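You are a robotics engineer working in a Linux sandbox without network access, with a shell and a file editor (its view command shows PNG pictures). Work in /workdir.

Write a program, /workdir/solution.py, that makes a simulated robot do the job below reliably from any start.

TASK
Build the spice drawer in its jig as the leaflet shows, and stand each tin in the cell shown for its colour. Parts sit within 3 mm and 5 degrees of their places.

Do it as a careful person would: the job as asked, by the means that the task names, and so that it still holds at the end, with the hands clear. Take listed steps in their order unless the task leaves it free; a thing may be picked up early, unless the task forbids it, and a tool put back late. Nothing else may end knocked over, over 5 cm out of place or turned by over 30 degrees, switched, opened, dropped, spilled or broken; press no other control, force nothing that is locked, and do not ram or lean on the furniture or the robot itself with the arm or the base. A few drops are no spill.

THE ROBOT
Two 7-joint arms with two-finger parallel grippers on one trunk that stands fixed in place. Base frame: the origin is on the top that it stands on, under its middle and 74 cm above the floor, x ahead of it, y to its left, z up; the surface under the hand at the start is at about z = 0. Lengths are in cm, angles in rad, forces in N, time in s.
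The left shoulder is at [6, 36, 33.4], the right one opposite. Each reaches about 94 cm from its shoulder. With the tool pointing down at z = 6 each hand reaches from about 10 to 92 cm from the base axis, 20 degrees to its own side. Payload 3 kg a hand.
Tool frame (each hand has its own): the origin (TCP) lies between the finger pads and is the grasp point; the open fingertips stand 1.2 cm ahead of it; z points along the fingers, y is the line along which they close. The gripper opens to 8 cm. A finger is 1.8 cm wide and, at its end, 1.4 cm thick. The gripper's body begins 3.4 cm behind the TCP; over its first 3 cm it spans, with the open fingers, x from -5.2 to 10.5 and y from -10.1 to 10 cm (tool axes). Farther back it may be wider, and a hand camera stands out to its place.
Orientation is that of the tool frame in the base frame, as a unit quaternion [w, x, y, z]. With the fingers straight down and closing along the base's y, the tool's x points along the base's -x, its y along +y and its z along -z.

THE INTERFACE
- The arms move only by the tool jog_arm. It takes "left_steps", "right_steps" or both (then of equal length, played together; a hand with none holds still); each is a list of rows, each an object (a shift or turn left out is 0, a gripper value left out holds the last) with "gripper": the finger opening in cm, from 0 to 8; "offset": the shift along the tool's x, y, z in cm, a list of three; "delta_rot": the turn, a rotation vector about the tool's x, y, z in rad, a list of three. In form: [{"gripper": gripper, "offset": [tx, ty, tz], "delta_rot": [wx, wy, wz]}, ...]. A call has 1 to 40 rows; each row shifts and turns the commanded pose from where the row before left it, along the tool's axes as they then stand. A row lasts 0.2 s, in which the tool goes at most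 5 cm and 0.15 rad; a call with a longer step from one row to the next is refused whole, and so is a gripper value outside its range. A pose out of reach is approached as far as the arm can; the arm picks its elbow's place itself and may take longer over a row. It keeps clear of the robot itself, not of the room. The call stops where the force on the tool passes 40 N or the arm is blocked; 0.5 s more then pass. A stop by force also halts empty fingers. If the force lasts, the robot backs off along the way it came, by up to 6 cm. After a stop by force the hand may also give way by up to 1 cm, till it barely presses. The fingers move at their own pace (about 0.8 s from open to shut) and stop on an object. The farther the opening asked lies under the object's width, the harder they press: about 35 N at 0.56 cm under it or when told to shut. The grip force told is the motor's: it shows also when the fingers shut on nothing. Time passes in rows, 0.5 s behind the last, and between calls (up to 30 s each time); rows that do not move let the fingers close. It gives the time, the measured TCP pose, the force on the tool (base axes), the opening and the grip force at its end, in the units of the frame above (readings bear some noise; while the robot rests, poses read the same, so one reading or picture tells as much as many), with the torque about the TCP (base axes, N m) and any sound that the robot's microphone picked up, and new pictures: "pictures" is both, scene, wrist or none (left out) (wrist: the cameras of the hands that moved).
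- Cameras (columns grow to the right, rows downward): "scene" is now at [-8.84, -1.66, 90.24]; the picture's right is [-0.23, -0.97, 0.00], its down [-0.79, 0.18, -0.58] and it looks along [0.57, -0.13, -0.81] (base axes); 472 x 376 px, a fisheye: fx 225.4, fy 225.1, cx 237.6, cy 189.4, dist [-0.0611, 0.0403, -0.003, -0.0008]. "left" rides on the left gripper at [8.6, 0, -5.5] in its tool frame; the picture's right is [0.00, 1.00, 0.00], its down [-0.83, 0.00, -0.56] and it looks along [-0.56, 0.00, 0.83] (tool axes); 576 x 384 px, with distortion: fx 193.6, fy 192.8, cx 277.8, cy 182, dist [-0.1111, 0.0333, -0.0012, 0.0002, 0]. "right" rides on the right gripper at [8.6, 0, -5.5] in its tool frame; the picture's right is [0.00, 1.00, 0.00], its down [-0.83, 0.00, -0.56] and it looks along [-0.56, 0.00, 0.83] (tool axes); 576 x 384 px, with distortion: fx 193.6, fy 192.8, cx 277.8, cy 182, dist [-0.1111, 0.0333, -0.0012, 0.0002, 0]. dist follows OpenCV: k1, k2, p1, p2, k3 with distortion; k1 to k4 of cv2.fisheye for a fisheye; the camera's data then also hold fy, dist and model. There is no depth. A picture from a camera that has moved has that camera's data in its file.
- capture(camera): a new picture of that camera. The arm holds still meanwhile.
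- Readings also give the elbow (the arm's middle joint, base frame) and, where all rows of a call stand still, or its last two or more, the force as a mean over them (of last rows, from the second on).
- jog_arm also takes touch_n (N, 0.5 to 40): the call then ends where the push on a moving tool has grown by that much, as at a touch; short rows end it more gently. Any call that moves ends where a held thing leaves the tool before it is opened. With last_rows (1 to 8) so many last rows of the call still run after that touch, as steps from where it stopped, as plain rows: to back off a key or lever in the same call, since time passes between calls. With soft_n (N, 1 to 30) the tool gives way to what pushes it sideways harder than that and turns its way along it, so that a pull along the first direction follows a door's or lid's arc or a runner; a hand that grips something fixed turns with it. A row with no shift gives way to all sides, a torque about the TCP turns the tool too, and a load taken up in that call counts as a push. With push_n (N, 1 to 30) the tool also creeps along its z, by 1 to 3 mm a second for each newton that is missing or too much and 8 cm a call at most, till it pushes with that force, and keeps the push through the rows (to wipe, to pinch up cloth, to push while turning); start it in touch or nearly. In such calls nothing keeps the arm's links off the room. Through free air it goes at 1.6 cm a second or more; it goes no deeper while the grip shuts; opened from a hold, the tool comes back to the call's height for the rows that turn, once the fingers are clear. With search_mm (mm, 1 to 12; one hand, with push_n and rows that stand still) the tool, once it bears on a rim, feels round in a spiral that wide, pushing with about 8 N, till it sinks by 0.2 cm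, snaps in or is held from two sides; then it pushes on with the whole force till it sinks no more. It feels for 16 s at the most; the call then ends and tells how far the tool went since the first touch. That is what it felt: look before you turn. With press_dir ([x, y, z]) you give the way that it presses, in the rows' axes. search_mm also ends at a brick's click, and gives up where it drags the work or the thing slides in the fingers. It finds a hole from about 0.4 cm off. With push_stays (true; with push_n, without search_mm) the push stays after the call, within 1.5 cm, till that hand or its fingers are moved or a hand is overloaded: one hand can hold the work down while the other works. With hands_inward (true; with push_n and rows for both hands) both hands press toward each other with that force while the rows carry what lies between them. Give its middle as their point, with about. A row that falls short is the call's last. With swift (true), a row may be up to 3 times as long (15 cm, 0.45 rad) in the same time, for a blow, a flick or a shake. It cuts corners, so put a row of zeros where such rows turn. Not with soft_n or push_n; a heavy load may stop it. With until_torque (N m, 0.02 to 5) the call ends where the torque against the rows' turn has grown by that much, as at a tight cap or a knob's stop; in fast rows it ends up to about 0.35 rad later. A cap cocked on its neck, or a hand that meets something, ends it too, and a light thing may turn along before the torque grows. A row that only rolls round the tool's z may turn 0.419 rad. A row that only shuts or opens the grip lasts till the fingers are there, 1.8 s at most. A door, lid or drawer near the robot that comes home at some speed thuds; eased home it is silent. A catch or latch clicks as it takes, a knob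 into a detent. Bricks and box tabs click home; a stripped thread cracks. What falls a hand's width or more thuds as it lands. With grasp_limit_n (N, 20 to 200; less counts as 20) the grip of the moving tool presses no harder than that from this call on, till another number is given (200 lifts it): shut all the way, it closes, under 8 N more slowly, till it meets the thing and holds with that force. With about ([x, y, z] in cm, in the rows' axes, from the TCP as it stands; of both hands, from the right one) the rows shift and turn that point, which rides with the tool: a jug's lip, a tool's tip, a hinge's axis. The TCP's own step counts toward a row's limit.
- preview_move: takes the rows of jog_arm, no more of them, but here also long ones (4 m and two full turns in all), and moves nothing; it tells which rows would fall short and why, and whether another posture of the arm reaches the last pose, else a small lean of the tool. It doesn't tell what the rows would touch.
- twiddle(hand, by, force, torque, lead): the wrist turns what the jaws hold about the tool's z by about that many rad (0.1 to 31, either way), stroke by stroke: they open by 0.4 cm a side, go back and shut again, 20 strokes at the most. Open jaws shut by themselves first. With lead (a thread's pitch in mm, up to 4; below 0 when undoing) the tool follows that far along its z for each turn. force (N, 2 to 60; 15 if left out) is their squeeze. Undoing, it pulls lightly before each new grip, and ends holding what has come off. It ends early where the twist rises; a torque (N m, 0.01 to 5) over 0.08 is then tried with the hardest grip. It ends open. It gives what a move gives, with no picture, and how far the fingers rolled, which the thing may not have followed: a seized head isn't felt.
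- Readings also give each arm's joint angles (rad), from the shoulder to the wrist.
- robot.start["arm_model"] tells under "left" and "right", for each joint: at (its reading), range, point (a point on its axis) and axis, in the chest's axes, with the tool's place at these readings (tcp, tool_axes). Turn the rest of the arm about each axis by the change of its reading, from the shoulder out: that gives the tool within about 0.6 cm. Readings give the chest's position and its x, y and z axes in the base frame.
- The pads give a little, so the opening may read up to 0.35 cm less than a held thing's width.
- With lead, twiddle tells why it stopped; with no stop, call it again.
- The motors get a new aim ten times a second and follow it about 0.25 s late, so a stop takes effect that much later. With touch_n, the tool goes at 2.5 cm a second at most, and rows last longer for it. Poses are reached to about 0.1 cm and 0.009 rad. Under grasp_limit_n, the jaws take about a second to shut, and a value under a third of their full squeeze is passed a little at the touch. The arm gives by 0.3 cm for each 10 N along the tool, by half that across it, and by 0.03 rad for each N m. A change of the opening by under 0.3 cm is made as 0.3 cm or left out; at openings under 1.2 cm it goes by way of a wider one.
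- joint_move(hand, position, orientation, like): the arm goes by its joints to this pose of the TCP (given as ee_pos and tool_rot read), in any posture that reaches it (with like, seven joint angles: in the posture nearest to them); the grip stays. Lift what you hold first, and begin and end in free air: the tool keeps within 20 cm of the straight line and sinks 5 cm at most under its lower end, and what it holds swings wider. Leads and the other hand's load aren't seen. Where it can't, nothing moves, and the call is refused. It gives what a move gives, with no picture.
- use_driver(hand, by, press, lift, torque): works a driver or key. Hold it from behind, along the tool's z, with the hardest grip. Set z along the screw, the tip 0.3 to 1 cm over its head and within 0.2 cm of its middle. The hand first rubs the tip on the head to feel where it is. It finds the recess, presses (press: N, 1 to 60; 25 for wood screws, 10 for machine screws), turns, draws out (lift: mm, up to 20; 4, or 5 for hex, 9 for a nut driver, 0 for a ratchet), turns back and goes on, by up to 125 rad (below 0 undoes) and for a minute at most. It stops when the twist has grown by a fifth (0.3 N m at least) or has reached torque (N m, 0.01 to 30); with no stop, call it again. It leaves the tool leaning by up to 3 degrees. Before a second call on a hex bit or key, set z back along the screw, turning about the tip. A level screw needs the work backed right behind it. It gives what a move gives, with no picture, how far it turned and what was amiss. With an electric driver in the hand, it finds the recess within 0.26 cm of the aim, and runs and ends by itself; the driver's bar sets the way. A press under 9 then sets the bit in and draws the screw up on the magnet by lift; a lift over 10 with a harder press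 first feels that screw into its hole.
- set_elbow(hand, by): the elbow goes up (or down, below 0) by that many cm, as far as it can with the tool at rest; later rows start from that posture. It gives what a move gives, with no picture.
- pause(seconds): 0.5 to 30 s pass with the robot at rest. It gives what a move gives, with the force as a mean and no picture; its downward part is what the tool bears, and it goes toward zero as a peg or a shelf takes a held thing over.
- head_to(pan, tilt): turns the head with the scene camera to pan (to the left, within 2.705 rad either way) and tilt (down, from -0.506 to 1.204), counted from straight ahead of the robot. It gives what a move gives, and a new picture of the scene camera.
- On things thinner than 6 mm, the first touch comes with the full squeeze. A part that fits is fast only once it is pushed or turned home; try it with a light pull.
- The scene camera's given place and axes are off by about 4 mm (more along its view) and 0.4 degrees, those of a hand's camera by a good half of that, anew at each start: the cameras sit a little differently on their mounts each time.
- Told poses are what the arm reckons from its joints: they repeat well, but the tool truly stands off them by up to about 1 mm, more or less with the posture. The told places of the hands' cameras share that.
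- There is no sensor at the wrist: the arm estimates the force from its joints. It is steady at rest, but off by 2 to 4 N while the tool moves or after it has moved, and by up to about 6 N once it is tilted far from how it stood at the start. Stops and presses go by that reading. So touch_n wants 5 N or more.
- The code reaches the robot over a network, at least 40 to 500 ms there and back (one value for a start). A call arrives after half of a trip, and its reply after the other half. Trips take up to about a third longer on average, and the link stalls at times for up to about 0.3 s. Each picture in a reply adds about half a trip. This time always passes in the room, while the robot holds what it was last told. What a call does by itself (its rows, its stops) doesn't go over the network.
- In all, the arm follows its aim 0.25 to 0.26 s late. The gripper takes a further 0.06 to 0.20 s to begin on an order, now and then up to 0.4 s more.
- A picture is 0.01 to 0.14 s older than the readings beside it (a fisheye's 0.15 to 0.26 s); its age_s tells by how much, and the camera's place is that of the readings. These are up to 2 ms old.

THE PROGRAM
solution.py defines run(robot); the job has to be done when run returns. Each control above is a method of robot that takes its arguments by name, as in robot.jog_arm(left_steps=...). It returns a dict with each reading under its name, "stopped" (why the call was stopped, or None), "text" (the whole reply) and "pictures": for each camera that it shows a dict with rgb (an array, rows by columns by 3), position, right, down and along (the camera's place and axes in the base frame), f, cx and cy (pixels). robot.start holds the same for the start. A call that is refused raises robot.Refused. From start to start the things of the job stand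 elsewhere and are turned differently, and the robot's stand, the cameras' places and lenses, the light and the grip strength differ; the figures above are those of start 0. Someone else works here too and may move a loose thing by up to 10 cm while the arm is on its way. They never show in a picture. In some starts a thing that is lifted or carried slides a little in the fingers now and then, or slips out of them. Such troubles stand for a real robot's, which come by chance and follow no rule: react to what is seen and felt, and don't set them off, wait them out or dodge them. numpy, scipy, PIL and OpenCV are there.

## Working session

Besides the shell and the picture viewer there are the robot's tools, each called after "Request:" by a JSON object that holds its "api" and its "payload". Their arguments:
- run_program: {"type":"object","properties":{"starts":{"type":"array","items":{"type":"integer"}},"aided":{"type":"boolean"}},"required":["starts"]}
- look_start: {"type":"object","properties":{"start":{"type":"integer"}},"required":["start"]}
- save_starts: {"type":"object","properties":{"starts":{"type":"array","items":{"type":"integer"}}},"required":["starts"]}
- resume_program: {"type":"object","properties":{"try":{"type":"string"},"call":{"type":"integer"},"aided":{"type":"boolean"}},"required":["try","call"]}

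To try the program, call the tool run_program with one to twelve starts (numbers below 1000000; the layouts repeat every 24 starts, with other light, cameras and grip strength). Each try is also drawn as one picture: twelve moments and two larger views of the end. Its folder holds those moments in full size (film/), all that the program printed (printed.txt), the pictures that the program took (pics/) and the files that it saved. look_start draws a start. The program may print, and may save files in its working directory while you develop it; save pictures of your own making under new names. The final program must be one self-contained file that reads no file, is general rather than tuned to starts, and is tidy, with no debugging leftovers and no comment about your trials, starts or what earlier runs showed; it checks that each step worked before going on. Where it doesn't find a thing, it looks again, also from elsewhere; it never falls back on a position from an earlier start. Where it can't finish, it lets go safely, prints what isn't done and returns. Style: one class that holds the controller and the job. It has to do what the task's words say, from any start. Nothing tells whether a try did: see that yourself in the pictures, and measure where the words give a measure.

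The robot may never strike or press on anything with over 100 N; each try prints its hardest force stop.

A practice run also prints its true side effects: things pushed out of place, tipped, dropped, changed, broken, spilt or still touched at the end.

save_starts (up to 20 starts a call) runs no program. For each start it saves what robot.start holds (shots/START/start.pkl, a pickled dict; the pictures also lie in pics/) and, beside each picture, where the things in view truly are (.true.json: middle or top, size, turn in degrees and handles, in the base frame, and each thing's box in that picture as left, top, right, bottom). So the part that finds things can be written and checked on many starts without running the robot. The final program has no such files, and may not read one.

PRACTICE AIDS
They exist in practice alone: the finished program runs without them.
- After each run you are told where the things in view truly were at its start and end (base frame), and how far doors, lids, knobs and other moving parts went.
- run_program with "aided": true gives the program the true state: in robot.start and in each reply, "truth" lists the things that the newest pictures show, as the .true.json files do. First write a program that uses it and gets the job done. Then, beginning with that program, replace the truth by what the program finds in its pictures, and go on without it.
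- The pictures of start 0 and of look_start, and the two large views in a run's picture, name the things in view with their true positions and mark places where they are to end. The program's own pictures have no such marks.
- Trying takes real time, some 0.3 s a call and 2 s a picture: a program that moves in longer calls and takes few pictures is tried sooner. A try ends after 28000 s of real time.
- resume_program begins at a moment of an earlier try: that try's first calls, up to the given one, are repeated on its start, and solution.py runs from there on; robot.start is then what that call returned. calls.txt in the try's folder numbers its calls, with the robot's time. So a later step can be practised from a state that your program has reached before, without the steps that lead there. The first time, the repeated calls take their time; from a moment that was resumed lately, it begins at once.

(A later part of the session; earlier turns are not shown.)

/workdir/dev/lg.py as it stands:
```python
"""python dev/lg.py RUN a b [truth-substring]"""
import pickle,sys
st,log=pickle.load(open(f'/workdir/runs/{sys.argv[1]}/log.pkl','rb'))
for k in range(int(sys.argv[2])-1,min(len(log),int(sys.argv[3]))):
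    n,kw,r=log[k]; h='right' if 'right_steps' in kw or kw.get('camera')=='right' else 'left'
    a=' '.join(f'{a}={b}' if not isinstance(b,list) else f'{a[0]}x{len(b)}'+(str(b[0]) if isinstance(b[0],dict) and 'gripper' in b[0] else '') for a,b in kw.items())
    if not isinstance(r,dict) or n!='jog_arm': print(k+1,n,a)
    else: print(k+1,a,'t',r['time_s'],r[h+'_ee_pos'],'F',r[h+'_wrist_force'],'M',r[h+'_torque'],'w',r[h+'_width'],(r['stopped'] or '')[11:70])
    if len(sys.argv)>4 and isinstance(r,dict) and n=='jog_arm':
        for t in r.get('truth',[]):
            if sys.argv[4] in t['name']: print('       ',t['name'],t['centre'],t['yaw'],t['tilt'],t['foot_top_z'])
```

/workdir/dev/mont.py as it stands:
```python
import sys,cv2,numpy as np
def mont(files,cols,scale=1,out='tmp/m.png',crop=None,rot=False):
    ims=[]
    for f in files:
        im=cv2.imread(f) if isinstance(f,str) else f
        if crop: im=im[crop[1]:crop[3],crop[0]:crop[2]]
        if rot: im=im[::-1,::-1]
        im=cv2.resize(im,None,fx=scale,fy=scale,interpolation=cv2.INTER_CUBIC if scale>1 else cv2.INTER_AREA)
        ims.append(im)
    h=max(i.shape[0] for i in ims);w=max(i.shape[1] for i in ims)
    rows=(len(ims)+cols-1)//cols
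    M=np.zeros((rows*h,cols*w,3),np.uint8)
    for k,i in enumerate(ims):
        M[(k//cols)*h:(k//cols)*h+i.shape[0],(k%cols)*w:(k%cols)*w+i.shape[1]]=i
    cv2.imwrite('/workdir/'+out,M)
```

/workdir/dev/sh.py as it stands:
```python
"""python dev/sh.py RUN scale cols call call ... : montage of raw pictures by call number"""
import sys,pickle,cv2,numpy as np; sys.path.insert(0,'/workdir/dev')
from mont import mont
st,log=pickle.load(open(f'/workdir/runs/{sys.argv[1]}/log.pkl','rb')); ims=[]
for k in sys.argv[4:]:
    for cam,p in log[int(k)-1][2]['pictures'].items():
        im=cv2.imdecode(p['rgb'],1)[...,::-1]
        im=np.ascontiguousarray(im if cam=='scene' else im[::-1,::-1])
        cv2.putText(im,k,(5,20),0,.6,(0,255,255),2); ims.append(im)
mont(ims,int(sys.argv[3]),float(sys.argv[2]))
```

```bash
cd /workdir; cat src/h_boards.py
```

```text
    # ------------------------------------------------------------ boards: from the rack into the drawer

    def rack(self, board, x):
        """Suppose the board to stand upright in its lane, that far along."""
        self.put(board, make_frame(pose((x, *board.racked[1:3, 3])), self.jig, make_play(RACKED), board.shape))
        board.lane, board.astray, board.balks = world(board.frame), False, 0

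    def grip_pose(self, board, along, pitch=0.0):
        T = self.pose_of(board)
        return downward(carry(T, (along, 0, board.height - 0.6)), yaw_of(T), pitch)

    def sight_racked(self, board, along, pitch=0.0):
        """Hover over a board in the rack and see where it stands. Gives the pose to grip it in."""
        hand = self.left
        self.grip(hand, board.thick + 1.4)
        self.travel(hand, shifted(self.grip_pose(board, along, pitch), (0, 0, 4.5)), 14)
        view, x = self.look(hand), relative(board.frame)[0, 3]
        for reach in (1.5, 10):
            self.rack(board, x)
            self.stage([view], [board.frame])
            search([view], board.frame, offsets_of(y=span(0.25, 0.05)), 1.0)
            view.bodies = [make_frame(pose(), board.frame, shape=crosswise(board.shape))]
            search([view], view.bodies[0], offsets_of(x=span(reach, 0.05)), 1.0, board.frame, reach / 3)
            view.bodies = [board.frame]
            fit([view], [board.frame.play])
            if found_share(board.frame) > 0.45:
                return self.grip_pose(board, along, pitch)
        self.rack(board, x)
        return self.lose(board, 'is not in its lane')

    def draw_out(self, board):
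        """Slide a board that stands too near the shoulder along its lane till the upright hand reaches it."""
        hand, along = self.left, min(board.half - 1.4, 6.5)
        lane = world(board.frame)[:3, 0]
        start = carry(world(board.frame), (board.grip, 0, 0))
        by = next(d for d in np.arange(0, 60, 0.5) if np.linalg.norm((start + d * lane)[:2] - hand.shoulder) > 31)
        if by < 0.6:
            return
        radius = polar(hand, self.grip_pose(board, along))[0]
        self.clasp(hand, board, self.sight_racked(board, along, -0.05 * max(32 - radius, 0)), board.thick)
        before = self.tool(hand)[:3, 3]
        slid = self.slide(hand, by * lane + (0, 0, 0.1), 0.5, touch_n=15)
        board.frame.local = board.frame.local @ pose(((self.tool(hand)[:3, 3] - before) @ lane, 0, 0))
        self.release(hand, board.thick + 1.4, 4)
        if not slid:
            raise RuntimeError(f'the {board.name} sticks in its lane')

    def take_board(self, board):
        hand = self.left
        self.draw_out(board)
        self.clasp(hand, board, self.sight_racked(board, board.grip), board.thick)
        x, _, z = carry(inverse(self.tool(hand)), world(board.frame)[:3, 3])
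        self.put(board, make_frame(pose((x, 0, z), (0, np.pi, 0)), play=make_play(HELD), shape=board.shape), hand)
        board.lane, board.astray = self.pose_of(board), True
        view = self.look(hand)
        self.sight_held(hand, [view], [])
        board.marks = top_marks(board, view)
        self.to_height(hand, 12, 1.5)

    def sight_held(self, hand, views, built):
        """Measure the thing in the hand and what is built in the same pictures."""
        held = hand.load.frame
        self.stage(views, built)
        for view in views:
            view.bodies.append(make_frame(held.local, view.tool, held.play, held.shape))
        fit(views, [frame.play for frame in [held, hand.mount] + built + [view.tool for view in views]], (5, 4, 3, 2))

    def sits_level(self, board, view):
        """Whether the board is still level in the fingers. Notes how far it has slid down in them. On every fourth
        try the picture isn't asked, and touch alone decides."""
        if board.tries % 4 == 0:
            return True
        along, down, tilt = slip_of(board.marks, view)
        if abs(down - board.marks.slid) > 0.15:
            board.frame.local = shifted(board.frame.local, (0, 0, down - board.marks.slid))
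            board.marks.slid = down
        return abs(along) < 0.22 and -0.25 < down < 0.65 and abs(tilt) < (0.035 if board.half > 10 else 0.135)

    def hosts(self, board):
        """The boards in the drawer that this one crosses."""
        return [host for host in self.boards if host.done and abs(host.seated[:3, 0] @ board.seated[:3, 0]) < 0.5]

    def slot_pose(self, board):
        """Where a board has to stand to meet the slots of those that it crosses."""
        nominal, crossings = world(self.jig) @ board.seated, []
        for host in self.hosts(board):
            point = np.array([carry(inverse(board.seated), host.seated[:3, 3])[0], 0, 3])
            moved = inverse(nominal) @ world(host.frame) @ inverse(host.seated) @ board.seated
            crossings.append((point[0], *(carry(moved, point) - point)[:2]))
        if len(crossings) < 2:
            return nominal
        along, dx, dy = np.transpose(crossings)
        yaw, y = np.polyfit(along, dy, 1)
        return nominal @ pose((dx.mean(), y, 0), (0, 0, yaw))

    def over_slot(self, board, foot, nudge=(0, 0)):
        """The tool pose that holds the board's foot at that height, in line with its slots."""
        return self.slot_pose(board) @ pose((*nudge, foot - FLOOR)) @ inverse(relative(board.frame))

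    def line_up(self, board, foot, nudge, views):
        """Bring the board's foot to that height, in line with its slots. Gives the shift that is still missing, or
        None where the board has moved in the fingers."""
        hand, ends = self.left, grid((-board.half, board.half), [0], [0])
        for tries in range(4):
            views = views + [self.look(hand)]
            if not self.sits_level(board, views[-1]):
                return None
            self.sight_held(hand, views, self.built())
            tool, goal = world(views[-1].tool), self.over_slot(board, foot, nudge)
            miss = carry(goal @ relative(board.frame), ends) - carry(tool @ relative(board.frame), ends)
            if tries == 3 or np.all(np.abs(miss) < (0.08, 0.08, 0.25)):
                return miss.mean(0)
            above = shifted(goal, (0, 0, 0.7))
            self.jog(hand, rows_through([tool, above], 0.7) + rows_through([above, goal], 0.18))

    def enter(self, board, entry, nudge, views):
        """Line the board up over its slots and start it in them. Tells whether it went in level."""
        hand, miss = self.left, self.line_up(board, entry + 0.35, nudge, views)
        if miss is None:
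            return False
        held = relative(board.frame)
        hover = shifted(self.tool(hand), miss * (0.6, 0.6, 1)) @ held
        way = [hover @ pose((x, 0, z), (0, pitch, 0)) @ inverse(held) for x, z, pitch in board.way_in]
        return self.move(hand, *way, step=0.13, touch_n=15) and self.sits_level(board, self.look(hand))

    def insert(self, board, nudge):
        """Lower the board through its slots as far as it goes freely. Tells whether it has entered them all."""
        hand, views = self.left, []
        hover = self.over_slot(board, board.entries[0][0] + 1.2, (board.entries[0][1], 0))
        if board.half > 12:
            self.travel(hand, hover @ pose((7, 0, 0)), 15)
            views = [self.look(hand)]
            self.move(hand, hover)
        else:
            self.travel(hand, hover, 15)
        for k, (entry, shift) in enumerate(board.entries):
            if k and not self.to_height(hand, self.over_slot(board, entry + 0.35)[2, 3], 0.2, touch_n=12):
                return False
            if not self.enter(board, entry, np.add(nudge, (shift, 0)), views):
                return False
        end = self.over_slot(board, FLOOR + board.drop)[2, 3]
        self.to_height(hand, end, 0.2, touch_n=12)
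        return self.tool(hand)[2, 3] < end + 0.6 or self.sits_level(board, self.look(hand))

    def press_home(self, board):
        """Press on a board with shut fingers, and feel whether its top is down where it belongs."""
        hand = self.left
        top = self.grip_pose(board, board.grip) @ pose((0, 0, -1.8))
        self.grip(hand, 0)
        if apart(self.tool(hand), top)[0] > 6 or apart(self.tool(hand), top)[1] > 0.1:
            self.travel(hand, shifted(top, (0, 0, 5)), 12)
        self.move(hand, shifted(top, (0, 0, 3)), shifted(top, (0, 0, 0.5)), step=0.4, touch_n=12)
        for force in (12, 28):
            touched = not self.to_height(hand, top[2, 3] - 0.3 - force / 20, 0.12, touch_n=force)
            seated = touched and -0.6 < self.tool(hand)[2, 3] - top[2, 3] < 0.25
            if seated or not touched:
                break
        self.to_height(hand, 11)
        if not seated:
            self.lose(board, 'does not sit in its place')

    def seat(self, board):
        """Let go of a board that stands in its slots, and press it home."""
        held = self.holder(board)
        self.put(board, make_frame(board.seated, self.jig, make_play(SEATED), board.shape))
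        if held:
            self.release(held, board.thick + 1.2, 11 - self.tool(held)[2, 3])
        self.press_home(board)
        board.done = True

    def mount_board(self, board):
        """Bring a board one step on: into its slots or, if it has gone astray, back to its lane."""
        if board.astray:
            return self.fetch_back(board)
        self.take_board(board)
        board.tries += 1
        if not self.insert(board, NUDGES[(board.tries - 1) % len(NUDGES)]):
            raise RuntimeError(f'the {board.name} does not go into its slots')
        return self.seat(board)

    # ------------------------------------------------------------ boards: back to the rack

    def pick_up(self, board):
        """Take a board from where it has fallen or, if the hand has no room there, shove it into the open."""
        hand, T, cloud = self.left, world(board.frame), self.obstacles(board, spacing=0.7)
        for grip in islice(board_grips(hand, board, T, cloud), 40):
            if self.approach(hand, board, grip.pose, grip.opening):
                self.take(hand, board, grip.pose, grip.width, grip.held)
                self.move(hand, raised(self.tool(hand), 4), step=0.4)
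                return board.tried.clear()
        for stroke in board_strokes(hand, board, T, cloud, carry(world(self.jig), (9, 0, 0))):
            self.shove(board, [hand], stroke, cloud)
        board.tried.clear()
        return self.lose(board, 'lies where no hand can take it')

    def pass_right(self, board):
        """Give the board's end to the right hand, which turns it upright."""
        left, right, held = self.left, self.right, relative(board.frame)
        roll = min((np.pi / 2, -np.pi / 2, np.pi), key=lambda roll: (
            HANDOVER @ pose(turn=(0, 0, roll)) @ inverse(held @ end_hold(board)))[2, 2])
        grip = HANDOVER @ pose(turn=(0, 0, roll))
        self.travel(left, grip @ inverse(held @ end_hold(board)), 27)
        self.grip(right, end_opening(board))
        self.travel(right, HANDOVER @ pose((0, 0, -7)), 27)
        right.rolled = True
        self.move(right, self.tool(right) @ pose(turn=(0, 0, roll / 2)), grip @ pose((0, 0, -7)))
        self.clasp(right, board, grip, board.thick, grip @ pose((0, 0, -4)))
        self.put(board, make_frame(inverse(end_hold(board)), shape=board.shape), right)
        self.release(left, self.width(left) + 2, 7)
        self.unroll(right)

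    def unroll(self, hand):
        """Turn a hand back about its fingers, after it was turned to take a board's end."""
        if hand.rolled:
            tool = self.tool(hand)
            roll = wrap(turn_of(inverse(HANDOVER) @ tool)[2] - 0.8) + 0.8
            self.move(hand, *[tool @ pose(turn=(0, 0, -roll * part)) for part in (0.5, 1)])
            hand.rolled = False

    def pass_left(self, board):
        """See how the right hand holds the board, and take it over by its top."""
        left, right = self.left, self.right
        self.grip(left, board.thick + 3)
        hover = shifted(self.grip_pose(board, min(board.grip, 0)), (0, 0, 5))
        views = [self.look_from(left, hover @ pose((0, y, z)), 27) for y, z in ((9, -2), (0, 0))]
        end = make_frame(self.pose_of(board) @ pose(end_hold(board)[:3, 3]), play=make_play(HELD_BY_END))
        body = make_frame(pose(-end_hold(board)[:3, 3]), end, shape=board.shape)
        self.stage(views, [body])
        offsets = offsets_of(span(0.6, 0.2), span(0.3, 0.15), span(0.9, 0.15), pitch=span(0.2, 0.01) - 0.1)
        search(views, body, offsets, 1.3, end)
        fit(views, [end.play])
        board.frame.local = inverse(self.tool(right)) @ world(body)
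        local = downward((min(board.grip, 0), 0, board.height - 0.6))
        self.take(left, board, world(body) @ local, board.thick, inverse(local))
        self.grip(right, end_opening(board))
        self.move(right, self.tool(right) @ pose((0, 0, -7)), step=2)

    def put_back(self, board):
        """Stand the held board in its lane again, which levels it."""
        hand, lane = self.left, board.lane
        self.make_room_for(hand)
        if self.tool(hand)[2, 3] < 14:
            self.to_height(hand, 14, 0.4)
        goals = [lane @ pose((along, 0, 0)) @ inverse(relative(board.frame)) for along in (0, 2, 4, 6, 9)]
        for goal in sorted(goals, key=lambda T: max(strain(hand, T), 0.3))[:3]:
            if way := self.way_to(hand, shifted(goal, (0, 0, 6.5)), then=[goal]):
                break
        self.follow(hand, way)

        def lower(aside):
            over = shifted(goal, aside * lane[:3, 1])
            self.move(hand, shifted(over, (0, 0, self.tool(hand)[2, 3] - over[2, 3] + 0.6)), step=0.3)
            touched = not self.move(hand, shifted(over, (0, 0, -1)), step=0.2, touch_n=10)
            height = self.tool(hand)[2, 3] - over[2, 3]
            if height > 0.5 and not touched:
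                raise RuntimeError(f'the {hand.name} hand does not reach down to the rack')
            return height

        heights = {}
        for aside in (0, 0.15, -0.15, 0.3, -0.3):
            heights[aside] = lower(aside)
            if heights[aside] < max(0.5, max(heights.values()) - 0.8):
                break
            self.to_height(hand, goal[2, 3] + heights[aside] + 1.2, 0.4)
        else:
            if lower(min(heights, key=heights.get)) > max(heights.values()) - 0.8:
                raise RuntimeError(f'the {board.name} does not go into its lane')
        self.rack(board, (inverse(world(self.jig)) @ self.pose_of(board))[0, 3])
        self.release(hand, board.thick + 1.2)

    def fetch_back(self, board):
        """Bring a board back to its lane, unless it has fallen right into its slots. If that keeps failing, put it
        down to take it anew."""
        board.balks = board.balks + 1 if self.holder(board) else 0
        if board.balks > 3:
            return self.let_go(self.holder(board))
        if not self.holder(board):
            offs = [inverse(world(self.jig) @ board.seated) @ world(board.frame) @ twin for twin in board.twins]
            if any(np.abs(off[:3, 3]).max() < 0.6 and np.linalg.norm(turn_of(off)) < 0.2 for off in offs):
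                return self.seat(board)
            self.pick_up(board)
        if self.left.load and relative(board.frame)[2, 2] > -0.75:
            self.pass_right(board)
        if self.right.load:
            self.pass_left(board)
        self.put_back(board)
        for host in self.hosts(board):
            self.press_home(host)
```

```bash
cd /workdir; sed -n 120,146p runs/061_start134/calls.txt | cut -c1-150; python dev/sh.py 061_start134 0.9 2 123 127 135 137 2>&1 | tail -1; python dev/lg.py 061_start134 134 145 | cut -c1-330
```

```text
120 195.8 s jog_arm
121 197.4 s jog_arm
122 198.4 s jog_arm
123 198.5 s capture
124 200.2 s jog_arm
125 200.3 s preview_move
126 203.8 s jog_arm
127 203.9 s capture
128 205.8 s jog_arm
129 205.9 s capture
130 209.8 s jog_arm
131 209.9 s capture
132 213.2 s jog_arm
133 213.3 s capture
134 216.8 s jog_arm
135 216.9 s capture
136 222.7 s jog_arm
137 222.8 s capture
138 225.7 s jog_arm
139 225.8 s capture
140 230.0 s jog_arm
141 230.1 s preview_move
142 233.9 s jog_arm
143 235.1 s jog_arm
144 240.6 s jog_arm
145 241.8 s jog_arm
146 243.0 s jog_arm
134 lx6 t 216.8 [47.49, -3.23, 10.91] F [0.6, 0.1, -0.7] M [0.12, 0.13, -0.17] w 1.19 
135 capture camera=left
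136 lx17 touch_n=15 t 222.7 [47.54, -3.15, 9.71] F [3.1, 2.1, 2.3] M [-0.33, 0.16, 0.06] w 1.19 
137 capture camera=left
138 lx23 touch_n=12 t 225.7 [47.57, -3.09, 9.36] F [1.2, 3.7, 0.0] M [0.02, 0.16, 0.0] w 1.19 row 5 (left hand): the force on the tool changed by as much
139 capture camera=left
140 lx12 t 230.0 [47.6, -3.22, 14.04] F [-0.2, 0.7, -1.5] M [-0.07, 0.0, -0.05] w 1.19 
141 preview_move lx17
142 lx16 t 233.9 [37.56, 25.85, 11.79] F [0.1, -0.3, -0.5] M [0.08, 0.21, -0.09] w 1.19 
143 lx3 t 235.1 [37.62, 25.77, 12.31] F [0.5, -0.5, -1.1] M [0.11, 0.1, -0.12] w 1.19 
144 lx40 touch_n=10 t 240.6 [37.79, 25.72, 8.32] F [0.8, -0.2, 2.9] M [0.13, -0.09, -0.09] w 1.19 row 24 (left hand): the force on the tool changed by as muc
145 lx3 t 241.8 [37.67, 25.76, 9.52] F [0.3, -3.1, 2.5] M [0.18, 0.09, -0.33] w 1.15 
```

```bash
cd /workdir; python dev/sh.py 061_start134 0.95 2 135 137 139 206 209 212; sed -n 200,216p runs/061_start134/calls.txt | grep capture;  python dev/lg.py 061_start134 139 143 | cut -c1-330; ls runs/061_start134/film
```

```text
206 356.8 s capture
209 359.1 s capture
212 361.4 s capture
215 363.7 s capture
139 capture camera=left
140 lx12 t 230.0 [47.6, -3.22, 14.04] F [-0.2, 0.7, -1.5] M [-0.07, 0.0, -0.05] w 1.19 
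141 preview_move lx17
142 lx16 t 233.9 [37.56, 25.85, 11.79] F [0.1, -0.3, -0.5] M [0.08, 0.21, -0.09] w 1.19 
143 lx3 t 235.1 [37.62, 25.77, 12.31] F [0.5, -0.5, -1.1] M [0.11, 0.1, -0.12] w 1.19 
00_0s.png
01_32s.png
02_76s.png
03_119s.png
04_179s.png
05_249s.png
06_314s.png
07_498s.png
08_703s.png
09_902s.png
10_1085s.png
11_1239s.png
```

View /workdir/tmp/m.png

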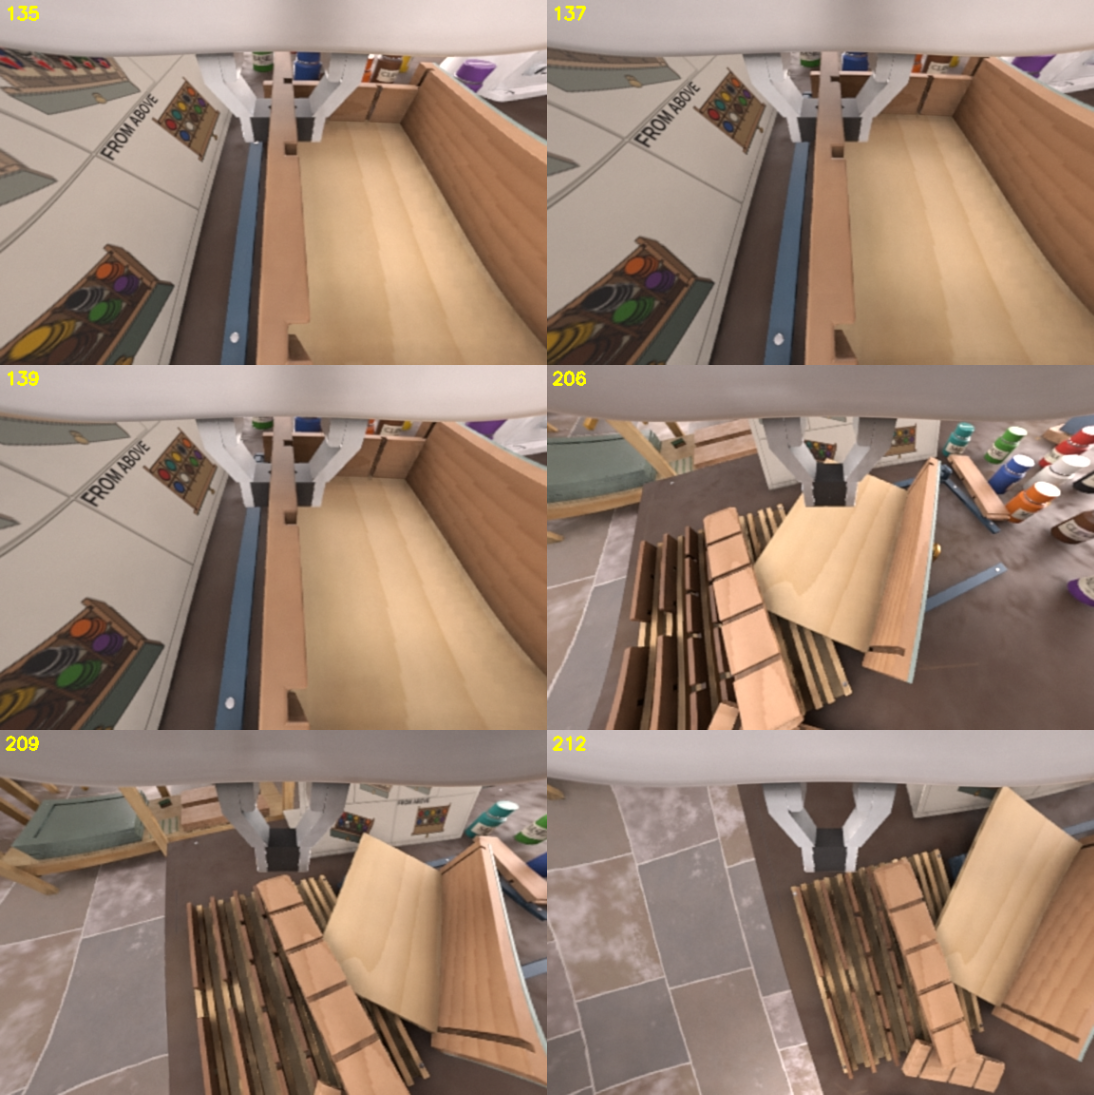

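View /workdir/runs/061_start134/film.png

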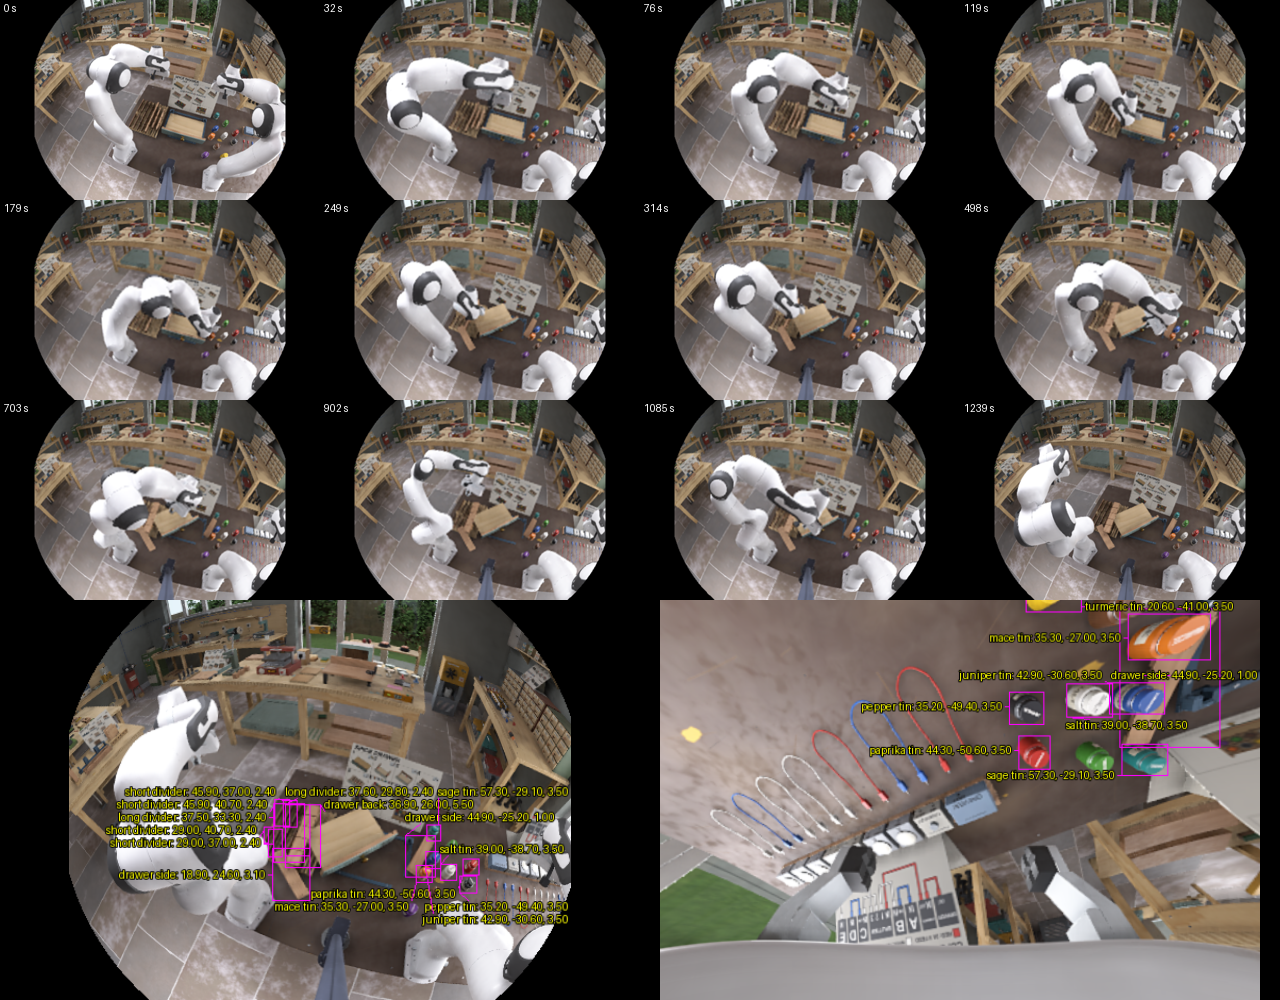

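```bash
cd /workdir; cat src/c_kit.py; grep -h "does not go into its slots" runs/0[3-6]*/trace.txt | sed 's/#[0-9]* //; s/merit.*//' | sort | uniq -c; ls -d runs/0[3-6]* | wc -l
```

```text
# ---------------------------------------------------------------- the kit
# The jig's frame lies on the table under the middle of the drawer front's inner face, x towards the back.
# A board's frame lies in the middle of its lower edge, x along it.

STRAIGHT_IN = [(0, -0.25, 0), (0, -1.25, 0)]
ONE_END_FIRST = [(-0.25, 0.05, 0.012), (-0.25, -0.35, 0.025), (0.12, -0.35, 0.025), (0.12, -0.75, 0), (0, -1.25, 0)]


def mirrored(*boxes):
    return list(boxes) + [(x0, x1, -y1, -y0, z0, z1) for x0, x1, y0, y1, z0, z1 in boxes]


def notches(places, y0, y1, z0, z1, half=0.35):
    return [(x - half, x + half, y0, y1, z0, z1) for x in places]


def divider_shape(half, slots, chamfered, mouth):
    """A divider whose top is chamfered to that distance on both sides of some places."""
    return make_shape([(-half, half, -0.3, 0.3, 0, 3.6)], slots + notches(chamfered, -0.3, 0.3, 3.45, 3.6, mouth),
                      vague=notches(np.add.outer(chamfered, (-mouth, mouth)).ravel(), -1, 1, 3.4, 3.5, 0.05))


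def side_shape(inner):
    return make_shape([(-9.6, 10.4, -0.6, 0.6, 0, 5.2), (-10.4, -9.6, -0.3, 0.3, 0, 5.2)],
                      notches((-4.3, 1.7, 8), 0, 0.6 * inner, 0, 5.2),
                      vague=[(7.4, 8.6, -1, 1, -1, 6), (-11, -9.61, -1, 1, -1, 6)])


def joined(a, b):
    return Record(lines=np.r_[a.lines, b.lines + a.lines.max() + 1],
                  **{key: np.r_[getattr(a, key), getattr(b, key)] for key in ('blocks', 'points', 'axes')})


def make_board(name, shape, racked, place, yaw=0.0, grip=0.0, entries=((6.0, 0),), way_in=STRAIGHT_IN, drop=0.0,
               twin=None):
    """A board with its places in rack and drawer, and how it is handled.

    grip: where along it the fingers go. entries: the heights of its foot at which it meets slots, each with a shift
    along it that keeps its shoulder free. way_in: its shifts along and down, and its tilts, from just over a slot on.
    drop: how far over the floor the hand must leave it to stay off the drawer's front. twin: an axis about which it
    may be turned round."""
    low, high = shape.blocks[:, :, 0].min(0), shape.blocks[:, :, 1].max(0)
    middle = pose((0, 0, high[2] / 2))
    twins = [pose()] + ([middle @ pose(turn=np.pi * np.array(twin)) @ inverse(middle)] if twin else [])
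    return Record(name=name, shape=shape, half=high[0], thick=high[1] - low[1], height=high[2], twins=twins,
                  racked=pose((*racked, RACK_FLOOR)), seated=pose((*place, FLOOR), (0, 0, yaw)),
                  grip=grip, entries=entries, way_in=way_in, drop=drop, lane=None, marks=None, tries=0, balks=0,
                  tried=[], frame=None, lost=None, steps=0, astray=False, done=False)


def make_boards():
    """The boards in the order of the leaflet."""
    side = dict(grip=-1.0, entries=((FRONT_TOP, 0.25), (3.7, -0.02)))
    across, short = dict(yaw=-np.pi / 2, way_in=ONE_END_FIRST), dict(grip=2.15, entries=((6.0, -0.1), (2.6, 0)))
    return [make_board('left side', LEFT_SIDE, (7.1, 21.5), (9.6, 15.3), **side),
            make_board('right side', RIGHT_SIDE, (7.1, 25.2), (9.6, -15.3), **side),
            make_board('back', BACK, (7.5, 28.9), (17.6, 0), twin=(0, 1, 0), **across),
            make_board('rear long divider', LONG, (7.5, 32.6), (11.3, 0), twin=(0, 0, 1), **across),
            make_board('front long divider', LONG, (7.5, 36.3), (5.3, 0), twin=(0, 0, 1), drop=1.3, **across)] + [
        make_board(f'short divider {k + 1}', SHORT, racked, (10.65, 6 * k - 9), **short)
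        for k, racked in enumerate([(15.9, 40), (15.9, 43.7), (-1, 40), (-1, 43.7)])]


FLOOR, RACK_FLOOR, FRONT_TOP = 0.8, 0.6, 8.2
SLOTS = (-9, -3, 3, 9)
DRAWER = joined(make_shape([(0, 18.25, -15.9, 15.9, 0, FLOOR), (-1.6, 0, -17.5, 17.5, 0, FRONT_TOP)],
                           mirrored((-0.83, 0, 14.95, 15.65, FLOOR, FRONT_TOP))),
                make_shape([(-2.07, -1.6, -17.5, 17.5, 0, FRONT_TOP)]))
RACK = make_shape([(-8.4, 23.2, y, y + 0.8, 0, 1.8) for k, half in enumerate([0.7] * 3 + [0.4] * 4)
                   for y in 21.5 + 3.7 * k + np.array([half, -half - 0.8])] + [(-8.4, 23.2, 20, 44.9, 0, RACK_FLOOR)],
                  vague=[(-9, 24, 19, 46, -1, 1.7)], spacing=0.7)
FITTINGS = make_shape([(-5.5, -2.07, -2, 2, 2, 6)] + mirrored((18.1, 21.5, 13.6, 17.2, 0, 3.6)), spacing=50)
FRONT = make_shape([(-1.62, 0.02, -17.52, 17.52, FLOOR, FRONT_TOP + 0.02)], spacing=50)
FULL_DRAWER = make_shape([(-2, 18, -16, 16, 0, 7.8)], spacing=50)
MAST = [(-4.5, 4.5, -2, 2, 0, 7), (-2, 2, -4.5, 4.5, 0, 7), (-3.5, 3.5, -3.5, 3.5, 0, 7), (-7, 7, -3, 3, 7, 10.5)]
TRUNK = make_shape(MAST + [(-5, 2, -2, 2, 10, 22)] + mirrored((-1, 13, 29, 43, 0, 22)), spacing=50)
LEFT_SIDE, RIGHT_SIDE = side_shape(-1), side_shape(1)
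BACK = make_shape([(-14.7, 14.7, -0.6, 0.6, 0, 5.2), (-15.25, 15.25, -0.3, 0.3, 0, 5.2)],
                  notches(SLOTS, -0.6, -0.05, 0, 5.2),
                  vague=[(14.6, 16, -1, 1, -1, 6), (-16, -14.6, -1, 1, -1, 6)])
LONG = divider_shape(15.23, notches(SLOTS, -0.3, 0.3, 1.77, 3.6), SLOTS, 0.5)
SHORT = divider_shape(6.7, notches((-5.35, 0.65), -0.3, 0.3, 0, 1.83), (-6.7, 6.7), 0.15)


def gripper_shape(opening):
    """What of the hand shows in its own camera, a little enlarged, in the tool's frame."""
    half = opening / 2
    return make_shape([(-3.4, 3.4, -10.2, 10.2, -9, -3.3)] + mirrored(
        (-1.1, 1.1, half - 0.02, half + 1.6, -1.2, 1.4), (-1.25, 1.25, half + 0.2, half + 2.3, -2.2, -1.2),
        (-1.25, 1.25, half + 0.2, half + 2.9, -3.3, -2.2)), spacing=50)


def colour_steps(view, points):
    """The colour steps along rows of points in the tool's frame, each scaled to under 1."""
    image = np.log(cv2.GaussianBlur(view.rgb, (0, 0), 0.8) + 12)
    steps = 30 * np.diff(sample(image, project(view, carry(world(view.tool), points))), axis=-2)
    return steps / (np.linalg.norm(steps, axis=-1, keepdims=True) + 1)


def top_marks(board, view):
    """How the top of a held board shows in the hand's camera, along two rows."""
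    ends = carry(relative(board.frame), grid((-board.half - 0.15, board.half + 0.15), [0], [board.height]))
    eye, top = relative(view.camera)[:3, 3], ends[:, 2].mean()
    xs = eye[0] - (top - eye[2]) * np.tan(np.arange(-0.15, 1.27, 0.005))
    xs = xs[(xs > ends[:, 0].min()) & (xs < ends[:, 0].max())]
    points = np.array([grid(xs, [side * board.thick], [top]) for side in (-0.3, 0.3)])
    return Record(points=points, steps=colour_steps(view, points), slid=0.0)


def slip_of(marks, view):
    """How a board has moved in the fingers since its marks were noted: along, down, and in tilt.

    What shows behind a notch changes, so a step may have turned round. A board seldom moves up."""
    slips = grid(span(0.5, 0.05), span(0.7, 0.1) + 0.4, span(0.24, 0.01))
    x, y, z = np.moveaxis(marks.points, -1, 0)
    scores = 0.4 * slips[:, 1].clip(None, 0) - 0.03 * np.log1p(((slips / (0.1, 0.05, 0.02)) ** 2).sum(1))
    for part in np.array_split(np.arange(len(slips)), 20):
        along, down, tilt = slips[part].T[:, :, None, None]
        c, s = np.cos(tilt), np.sin(tilt)
        steps = colour_steps(view, np.stack([along + c * x + s * z, y + 0 * c, down + c * z - s * x], -1))
        likeness = (steps * marks.steps).sum(-1)
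        scores[part] += np.maximum(likeness, -0.3 * likeness).sum((1, 2)) / (marks.steps ** 2).sum()
    return slips[scores.argmax()]
     14 TROUBLE the back does not go into its slots 
      5 TROUBLE the front long divider does not go into its slots 
      5 TROUBLE the rear long divider does not go into its slots 
      2 TROUBLE the right side does not go into its slots 
      5 TROUBLE the short divider 1 does not go into its slots 
      8 TROUBLE the short divider 2 does not go into its slots 
      4 TROUBLE the short divider 3 does not go into its slots 
      6 TROUBLE the short divider 4 does not go into its slots 
134
```

```bash
cd /workdir; grep -n "def top_marks" -A48 src/*.py | cut -d- -f3- | cut -c1-130 | head -70; for f in runs/0[3-6]*/trace.txt; do grep -B6 "does not go into its slots" $f | grep -E "slip|TROUBLE" | tail -3 | sed "s|^|$(basename $(dirname $f)) |" | cut -c1-120; done
```

```text
src/c_kit.py:101:def top_marks(board, view):
    """How the top of a held board shows in the hand's camera, along two rows."""
    ends = carry(relative(board.frame), grid((-board.half - 0.15, board.half + 0.15), [0], [board.height]))
    eye, top = relative(view.camera)[:3, 3], ends[:, 2].mean()
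    xs = eye[0] - (top - eye[2]) * np.tan(np.arange(-0.15, 1.27, 0.005))
    xs = xs[(xs > ends[:, 0].min()) & (xs < ends[:, 0].max())]
    points = np.array([grid(xs, [side * board.thick], [top]) for side in (-0.3, 0.3)])
    return Record(points=points, steps=colour_steps(view, points), slid=0.0)


def slip_of(marks, view):
    """How a board has moved in the fingers since its marks were noted: along, down, and in tilt.

    What shows behind a notch changes, so a step may have turned round. A board seldom moves up."""
    slips = grid(span(0.5, 0.05), span(0.7, 0.1) + 0.4, span(0.24, 0.01))
    x, y, z = np.moveaxis(marks.points, -1, 0)
    scores = 0.4 * slips[:, 1].clip(None, 0) - 0.03 * np.log1p(((slips / (0.1, 0.05, 0.02)) ** 2).sum(1))
    for part in np.array_split(np.arange(len(slips)), 20):
        along, down, tilt = slips[part].T[:, :, None, None]
        c, s = np.cos(tilt), np.sin(tilt)
        steps = colour_steps(view, np.stack([along + c * x + s * z, y + 0 * c, down + c * z - s * x], -1))
        likeness = (steps * marks.steps).sum(-1)
        scores[part] += np.maximum(likeness, -0.3 * likeness).sum((1, 2)) / (marks.steps ** 2).sum()
    return slips[scores.argmax()]
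030_start63      #272 slip False [-0.1  -0.2   0.24] tcp [42.63  0.04  9.42] !!
030_start63 #272 TROUBLE the short divider 3 does not go into its slots merit 0.00
030_start64 #131 TROUBLE the back does not go into its slots merit 0.00
030_start65 #370 TROUBLE the short divider 3 does not go into its slots merit 0.75
030_start66 #245 TROUBLE the short divider 2 does not go into its slots merit 0.00
030_start66      #285 slip False [-0.2  -0.2   0.24] tcp [42.56  4.    9.41] !!
030_start66 #285 TROUBLE the short divider 2 does not go into its slots merit 0.00
030_start69      #191 slip False [0.05 1.   0.01] tcp [35.27  6.78 10.04] !!
030_start69 #191 TROUBLE the front long divider does not go into its slots merit 0.00
031_start62 #204 TROUBLE the rear long divider does not go into its slots merit 0.51
031_start62      #360 slip False [-0.15 -0.3  -0.02] tcp [42.65 -0.09  6.  ] !!
031_start62 #360 TROUBLE the short divider 3 does not go into its slots merit 0.51
031_start69 #305 TROUBLE the short divider 2 does not go into its slots merit 0.34
031_start71 #227 TROUBLE the short divider 1 does not go into its slots merit 0.00
031_start71 #304 TROUBLE the short divider 2 does not go into its slots merit 0.00
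032_start76 #142 TROUBLE the back does not go into its slots merit 0.00
032_start76      #359 slip True [-0.15  0.   -0.01] tcp [42.7  15.98  5.94] 
032_start76 #360 TROUBLE the short divider 4 does not go into its slots merit 0.00
032_start77      #251 slip True [ 0.    0.   -0.03] tcp [42.92 -7.04  6.17] 
032_start77 #254 TROUBLE the short divider 1 does not go into its slots merit 0.75
032_start78 #393 TROUBLE the short divider 4 does not go into its slots merit 0.71
032_start78      #452 slip True [ 0.   -0.1   0.06] tcp [45.3   6.16 10.86] 
032_start78 #457 TROUBLE the short divider 4 does not go into its slots merit 0.71
032_start79 #222 TROUBLE the short divider 1 does not go into its slots merit 0.00
034_start76      #292 slip True [-0.05  0.    0.02] tcp [42.68 10.02  9.36] 
034_start76      #294 slip True [-0.2   0.    0.05] tcp [42.64  9.94  8.37] 
034_start76 #295 TROUBLE the short divider 3 does not go into its slots merit 0.00
040_start74      #249 slip True [-0.1   0.   -0.03] tcp [42.73  3.96  8.4 ] 
040_start74 #250 TROUBLE the short divider 2 does not go into its slots merit 0.00
040_start77      #257 slip False [ 0.    0.1  -0.15] tcp [35.27  2.01  6.51] !!
040_start77 #257 TROUBLE the front long divider does not go into its slots merit 0.59
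040_start82 #241 TROUBLE the back does not go into its slots merit 0.00
040_start82      #274 slip False [ 0.3  -0.2   0.02] tcp [47.36  7.04 11.76] !!
040_start82 #274 TROUBLE the back does not go into its slots merit 0.00
040_start83 #146 TROUBLE the back does not go into its slots merit 0.00
040_start83      #233 slip False [0.25 0.   0.01] tcp [35.26 16.86 10.18] !!
040_start83 #233 TROUBLE the front long divider does not go into its slots merit 0.00
041_start77 #251 TROUBLE the short divider 2 does not go into its slots merit 0.00
043_start100 #141 TROUBLE the back does not go into its slots merit 0.00
043_start104 #260 TROUBLE the short divider 1 does not go into its slots merit 0.00
043_start98 #215 TROUBLE the back does not go into its slots merit 0.79
043_start98 #363 TROUBLE the short divider 2 does not go into its slots merit 0.79
043_start98 #409 TROUBLE the short divider 2 does not go into its slots merit 0.79
050_start101 #275 TROUBLE the back does not go into its slots merit 0.33
050_start104      #161 slip False [-0.2   0.1   0.05] tcp [34.41 -8.35 12.15] !!
050_start104 #161 TROUBLE the right side does not go into its slots merit 0.81
058_start106 #230 TROUBLE the short divider 1 does not go into its slots merit 0.00
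058_start106 #384 TROUBLE the short divider 4 does not go into its slots merit 0.00
058_start110 #184 TROUBLE the rear long divider does not go into its slots merit 0.00
058_start110      #245 slip False [0.25 0.1  0.02] tcp [35.34 -3.07 10.15] !!
058_start110 #245 TROUBLE the front long divider does not go into its slots merit 0.00
058_start113 #163 TROUBLE the back does not go into its slots merit 0.00
060_start123      #167 slip True [0.   0.   0.02] tcp [41.11 16.91 10.15] 
060_start123      #169 slip False [0.45 0.1  0.02] tcp [41.31 16.94  9.39] !!
060_start123 #169 TROUBLE the rear long divider does not go into its slots merit 0.00
061_start130      #205 slip False [0.   0.   0.16] tcp [41.29  6.94  6.36] !!
061_start130 #205 TROUBLE the rear long divider does not go into its slots merit 0.78
061_start133      #201 slip False [0.35 0.2  0.02] tcp [41.23 -3.13 10.17] !!
061_start133 #201 TROUBLE the rear long divider does not go into its slots merit 0.49
061_start133 #400 TROUBLE the short divider 4 does not go into its slots merit 0.49
061_start134      #137 slip True [ 0.    0.   -0.03] tcp [47.54 -3.15  9.71] 
061_start134      #139 slip False [ 0.    0.   -0.05] tcp [47.57 -3.09  9.36] !!
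061_start134 #139 TROUBLE the back does not go into its slots merit 0.00
061_start135      #178 slip False [ 0.05  0.5  -0.06] tcp [35.48 -3.08 10.24] !!
061_start135 #178 TROUBLE the front long divider does not go into its slots merit 0.00
061_start137 #361 TROUBLE the short divider 4 does not go into its slots merit 0.00
```

```bash
cd /workdir; for f in runs/0[3-6]*/trace.txt; do awk -v r=$(basename $(dirname $f)) '/== back/{on=1} /seated back|== rear/{on=0} on && /slip |ENTER|INSERT|TROUBLE/{s=s" | "$0} /INSERT back/{ if (s ~ /slip|False/) print r, s; s=""}' $f; done | sed 's/  */ /g; s/merit [0-9.]*//g; s/ENTER back 6.0/EN/g; s/INSERT back/IN/g' | cut -c1-260
```

```text
030_start64 | #131 EN [0 0] False [1.1, 0.6, -0.2] | #131 IN (0, 0) False
031_start69 | #135 TROUBLE the back has slipped out of the fingers  | #200 EN [0 0] True [0.3, -1.0, 0.6] | #201 IN (0, 0) True
032_start73 | #206 slip True [ 0.15 -0.1 -0.02] tcp [47.57 6.87 9.71] | #206 EN [0 0] True [0.6, -0.4, -0.6] | #207 IN (0, 0) True
032_start76 | #142 slip False [0.4 0.9 0.04] tcp [47.52 7.2 11.85] !! | #142 EN [0 0] False [-0.7, 0.1, -1.3] | #142 IN (0, 0) False
032_start76 | #142 TROUBLE the back does not go into its slots  | #181 slip True [-0.05 0. -0.02] tcp [47.44 6.97 9.69] | #181 EN [0 0] True [1.7, 0.5, -0.7] | #182 IN (0, 0) True
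032_start78 | #196 slip True [ 0.2 -0.2 0.01] tcp [47.51 -3.09 10.86] | #198 slip True [ 0.2 -0.2 0.01] tcp [47.42 -3.06 10.92] | #200 EN [0 0] True [0.4, -0.1, 0.0] | #201 IN (0, 0) True
040_start82 | #138 slip False [ 0.3 -0.2 0.03] tcp [47.52 7.12 11.67] !! | #138 EN [0 0] False [-0.3, 0.7, -0.3] | #138 IN (0, 0) False
040_start82 | #138 TROUBLE the back does not go into its slots  | #171 slip True [ 0.2 -0.1 0.01] tcp [47.48 7.09 11.91] | #173 slip False [ 0.25 -0.2 0.02] tcp [47.51 6.91 10.91] !! | #173 EN [0 0] False [0.8, -0.2, -0.1] | #173 IN (0, 0) False
040_start82 | #173 TROUBLE the back does not go into its slots  | #206 slip False [ 0.3 -0.2 0.02] tcp [47.36 7.16 11.77] !! | #206 EN [0.08 0. ] False [2.7, 0.6, -0.2] | #206 IN (0.08, 0) False
040_start82 | #206 TROUBLE the back does not go into its slots  | #239 slip True [ 0.2 -0.1 0.02] tcp [47.51 7.09 11.59] | #241 slip False [ 0.25 -0.2 0.02] tcp [47.36 6.96 10.83] !! | #241 EN [-0.08 0. ] False [0.7, 1.1, -0.2] | #241 IN (-0.08, 0) False
040_start82 | #241 TROUBLE the back does not go into its slots  | #274 slip False [ 0.3 -0.2 0.02] tcp [47.36 7.04 11.76] !! | #274 EN [0. 0.08] False [0.6, -0.5, -0.2] | #274 IN (0, 0.08) False
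040_start83 | #146 EN [0 0] False [0.3, 0.8, 2.3] | #146 IN (0, 0) False
042_start89 | #238 TROUBLE the back has slipped out of the fingers  | #295 EN [0 0] True [1.5, -0.4, -1.7] | #296 IN (0, 0) True
043_start100 | #141 EN [0 0] False [-1.0, 1.4, -0.9] | #141 IN (0, 0) False
043_start96 | #138 TROUBLE the back has slipped out of the fingers  | #197 EN [0 0] True [-0.3, 0.8, -2.0] | #198 IN (0, 0) True
043_start98 | #179 EN [0 0] False [0.4, 0.9, 0.6] | #179 IN (0, 0) False
043_start98 | #179 TROUBLE the back does not go into its slots  | #215 EN [0 0] False [1.1, 1.3, -0.9] | #215 IN (0, 0) False
050_start101 | #217 TROUBLE the back has slipped out of the fingers  | #275 EN [0 0] False [-0.5, -1.3, -1.5] | #275 IN (0, 0) False
050_start103 | #288 TROUBLE the back has slipped out of the fingers  | #370 EN [0 0] True [2.8, 0.3, 1.5] | #371 IN (0, 0) True
050_start104 | #227 TROUBLE the back has slipped out of the fingers  | #294 EN [0 0] True [1.1, -1.1, 2.8] | #295 IN (0, 0) True
051_start101 | #179 TROUBLE the back has slipped out of the fingers  | #261 EN [0 0] True [-0.3, 0.6, -1.8] | #262 IN (0, 0) True
051_start104 | #195 TROUBLE the back has slipped out of the fingers  | #283 EN [0 0] True [-0.3, 0.5, -0.8] | #284 IN (0, 0) True
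051_start93 | #216 TROUBLE the back has slipped out of the fingers  | #275 EN [0 0] True [-0.4, -0.7, -0.4] | #276 IN (0, 0) True
052_start101 | #202 TROUBLE the back has slipped out of the fingers  | #269 EN [0 0] True [-0.6, -1.1, -1.1] | #270 IN (0, 0) True
052_start102 | #173 TROUBLE the back has slipped out of the fingers  | #256 EN [0 0] True [-1.3, 0.9, -0.5] | #257 IN (0, 0) True
052_start89 | #266 TROUBLE the back has slipped out of the fingers  | #287 TROUBLE the back is not between the fingers  | #331 TROUBLE the back is not in its lane  | #352 TROUBLE the back is not between the fingers  | #373 TROUBLE the back is not between the f
058_start113 | #163 EN [0 0] False [-1.7, 2.1, 0.4] | #163 IN (0, 0) False
061_start134 | #137 slip True [ 0. 0. -0.03] tcp [47.54 -3.15 9.71] | #137 EN [0 0] True [3.1, 2.1, 2.3] | #139 slip False [ 0. 0. -0.05] tcp [47.57 -3.09 9.36] !! | #139 IN (0, 0) False
```

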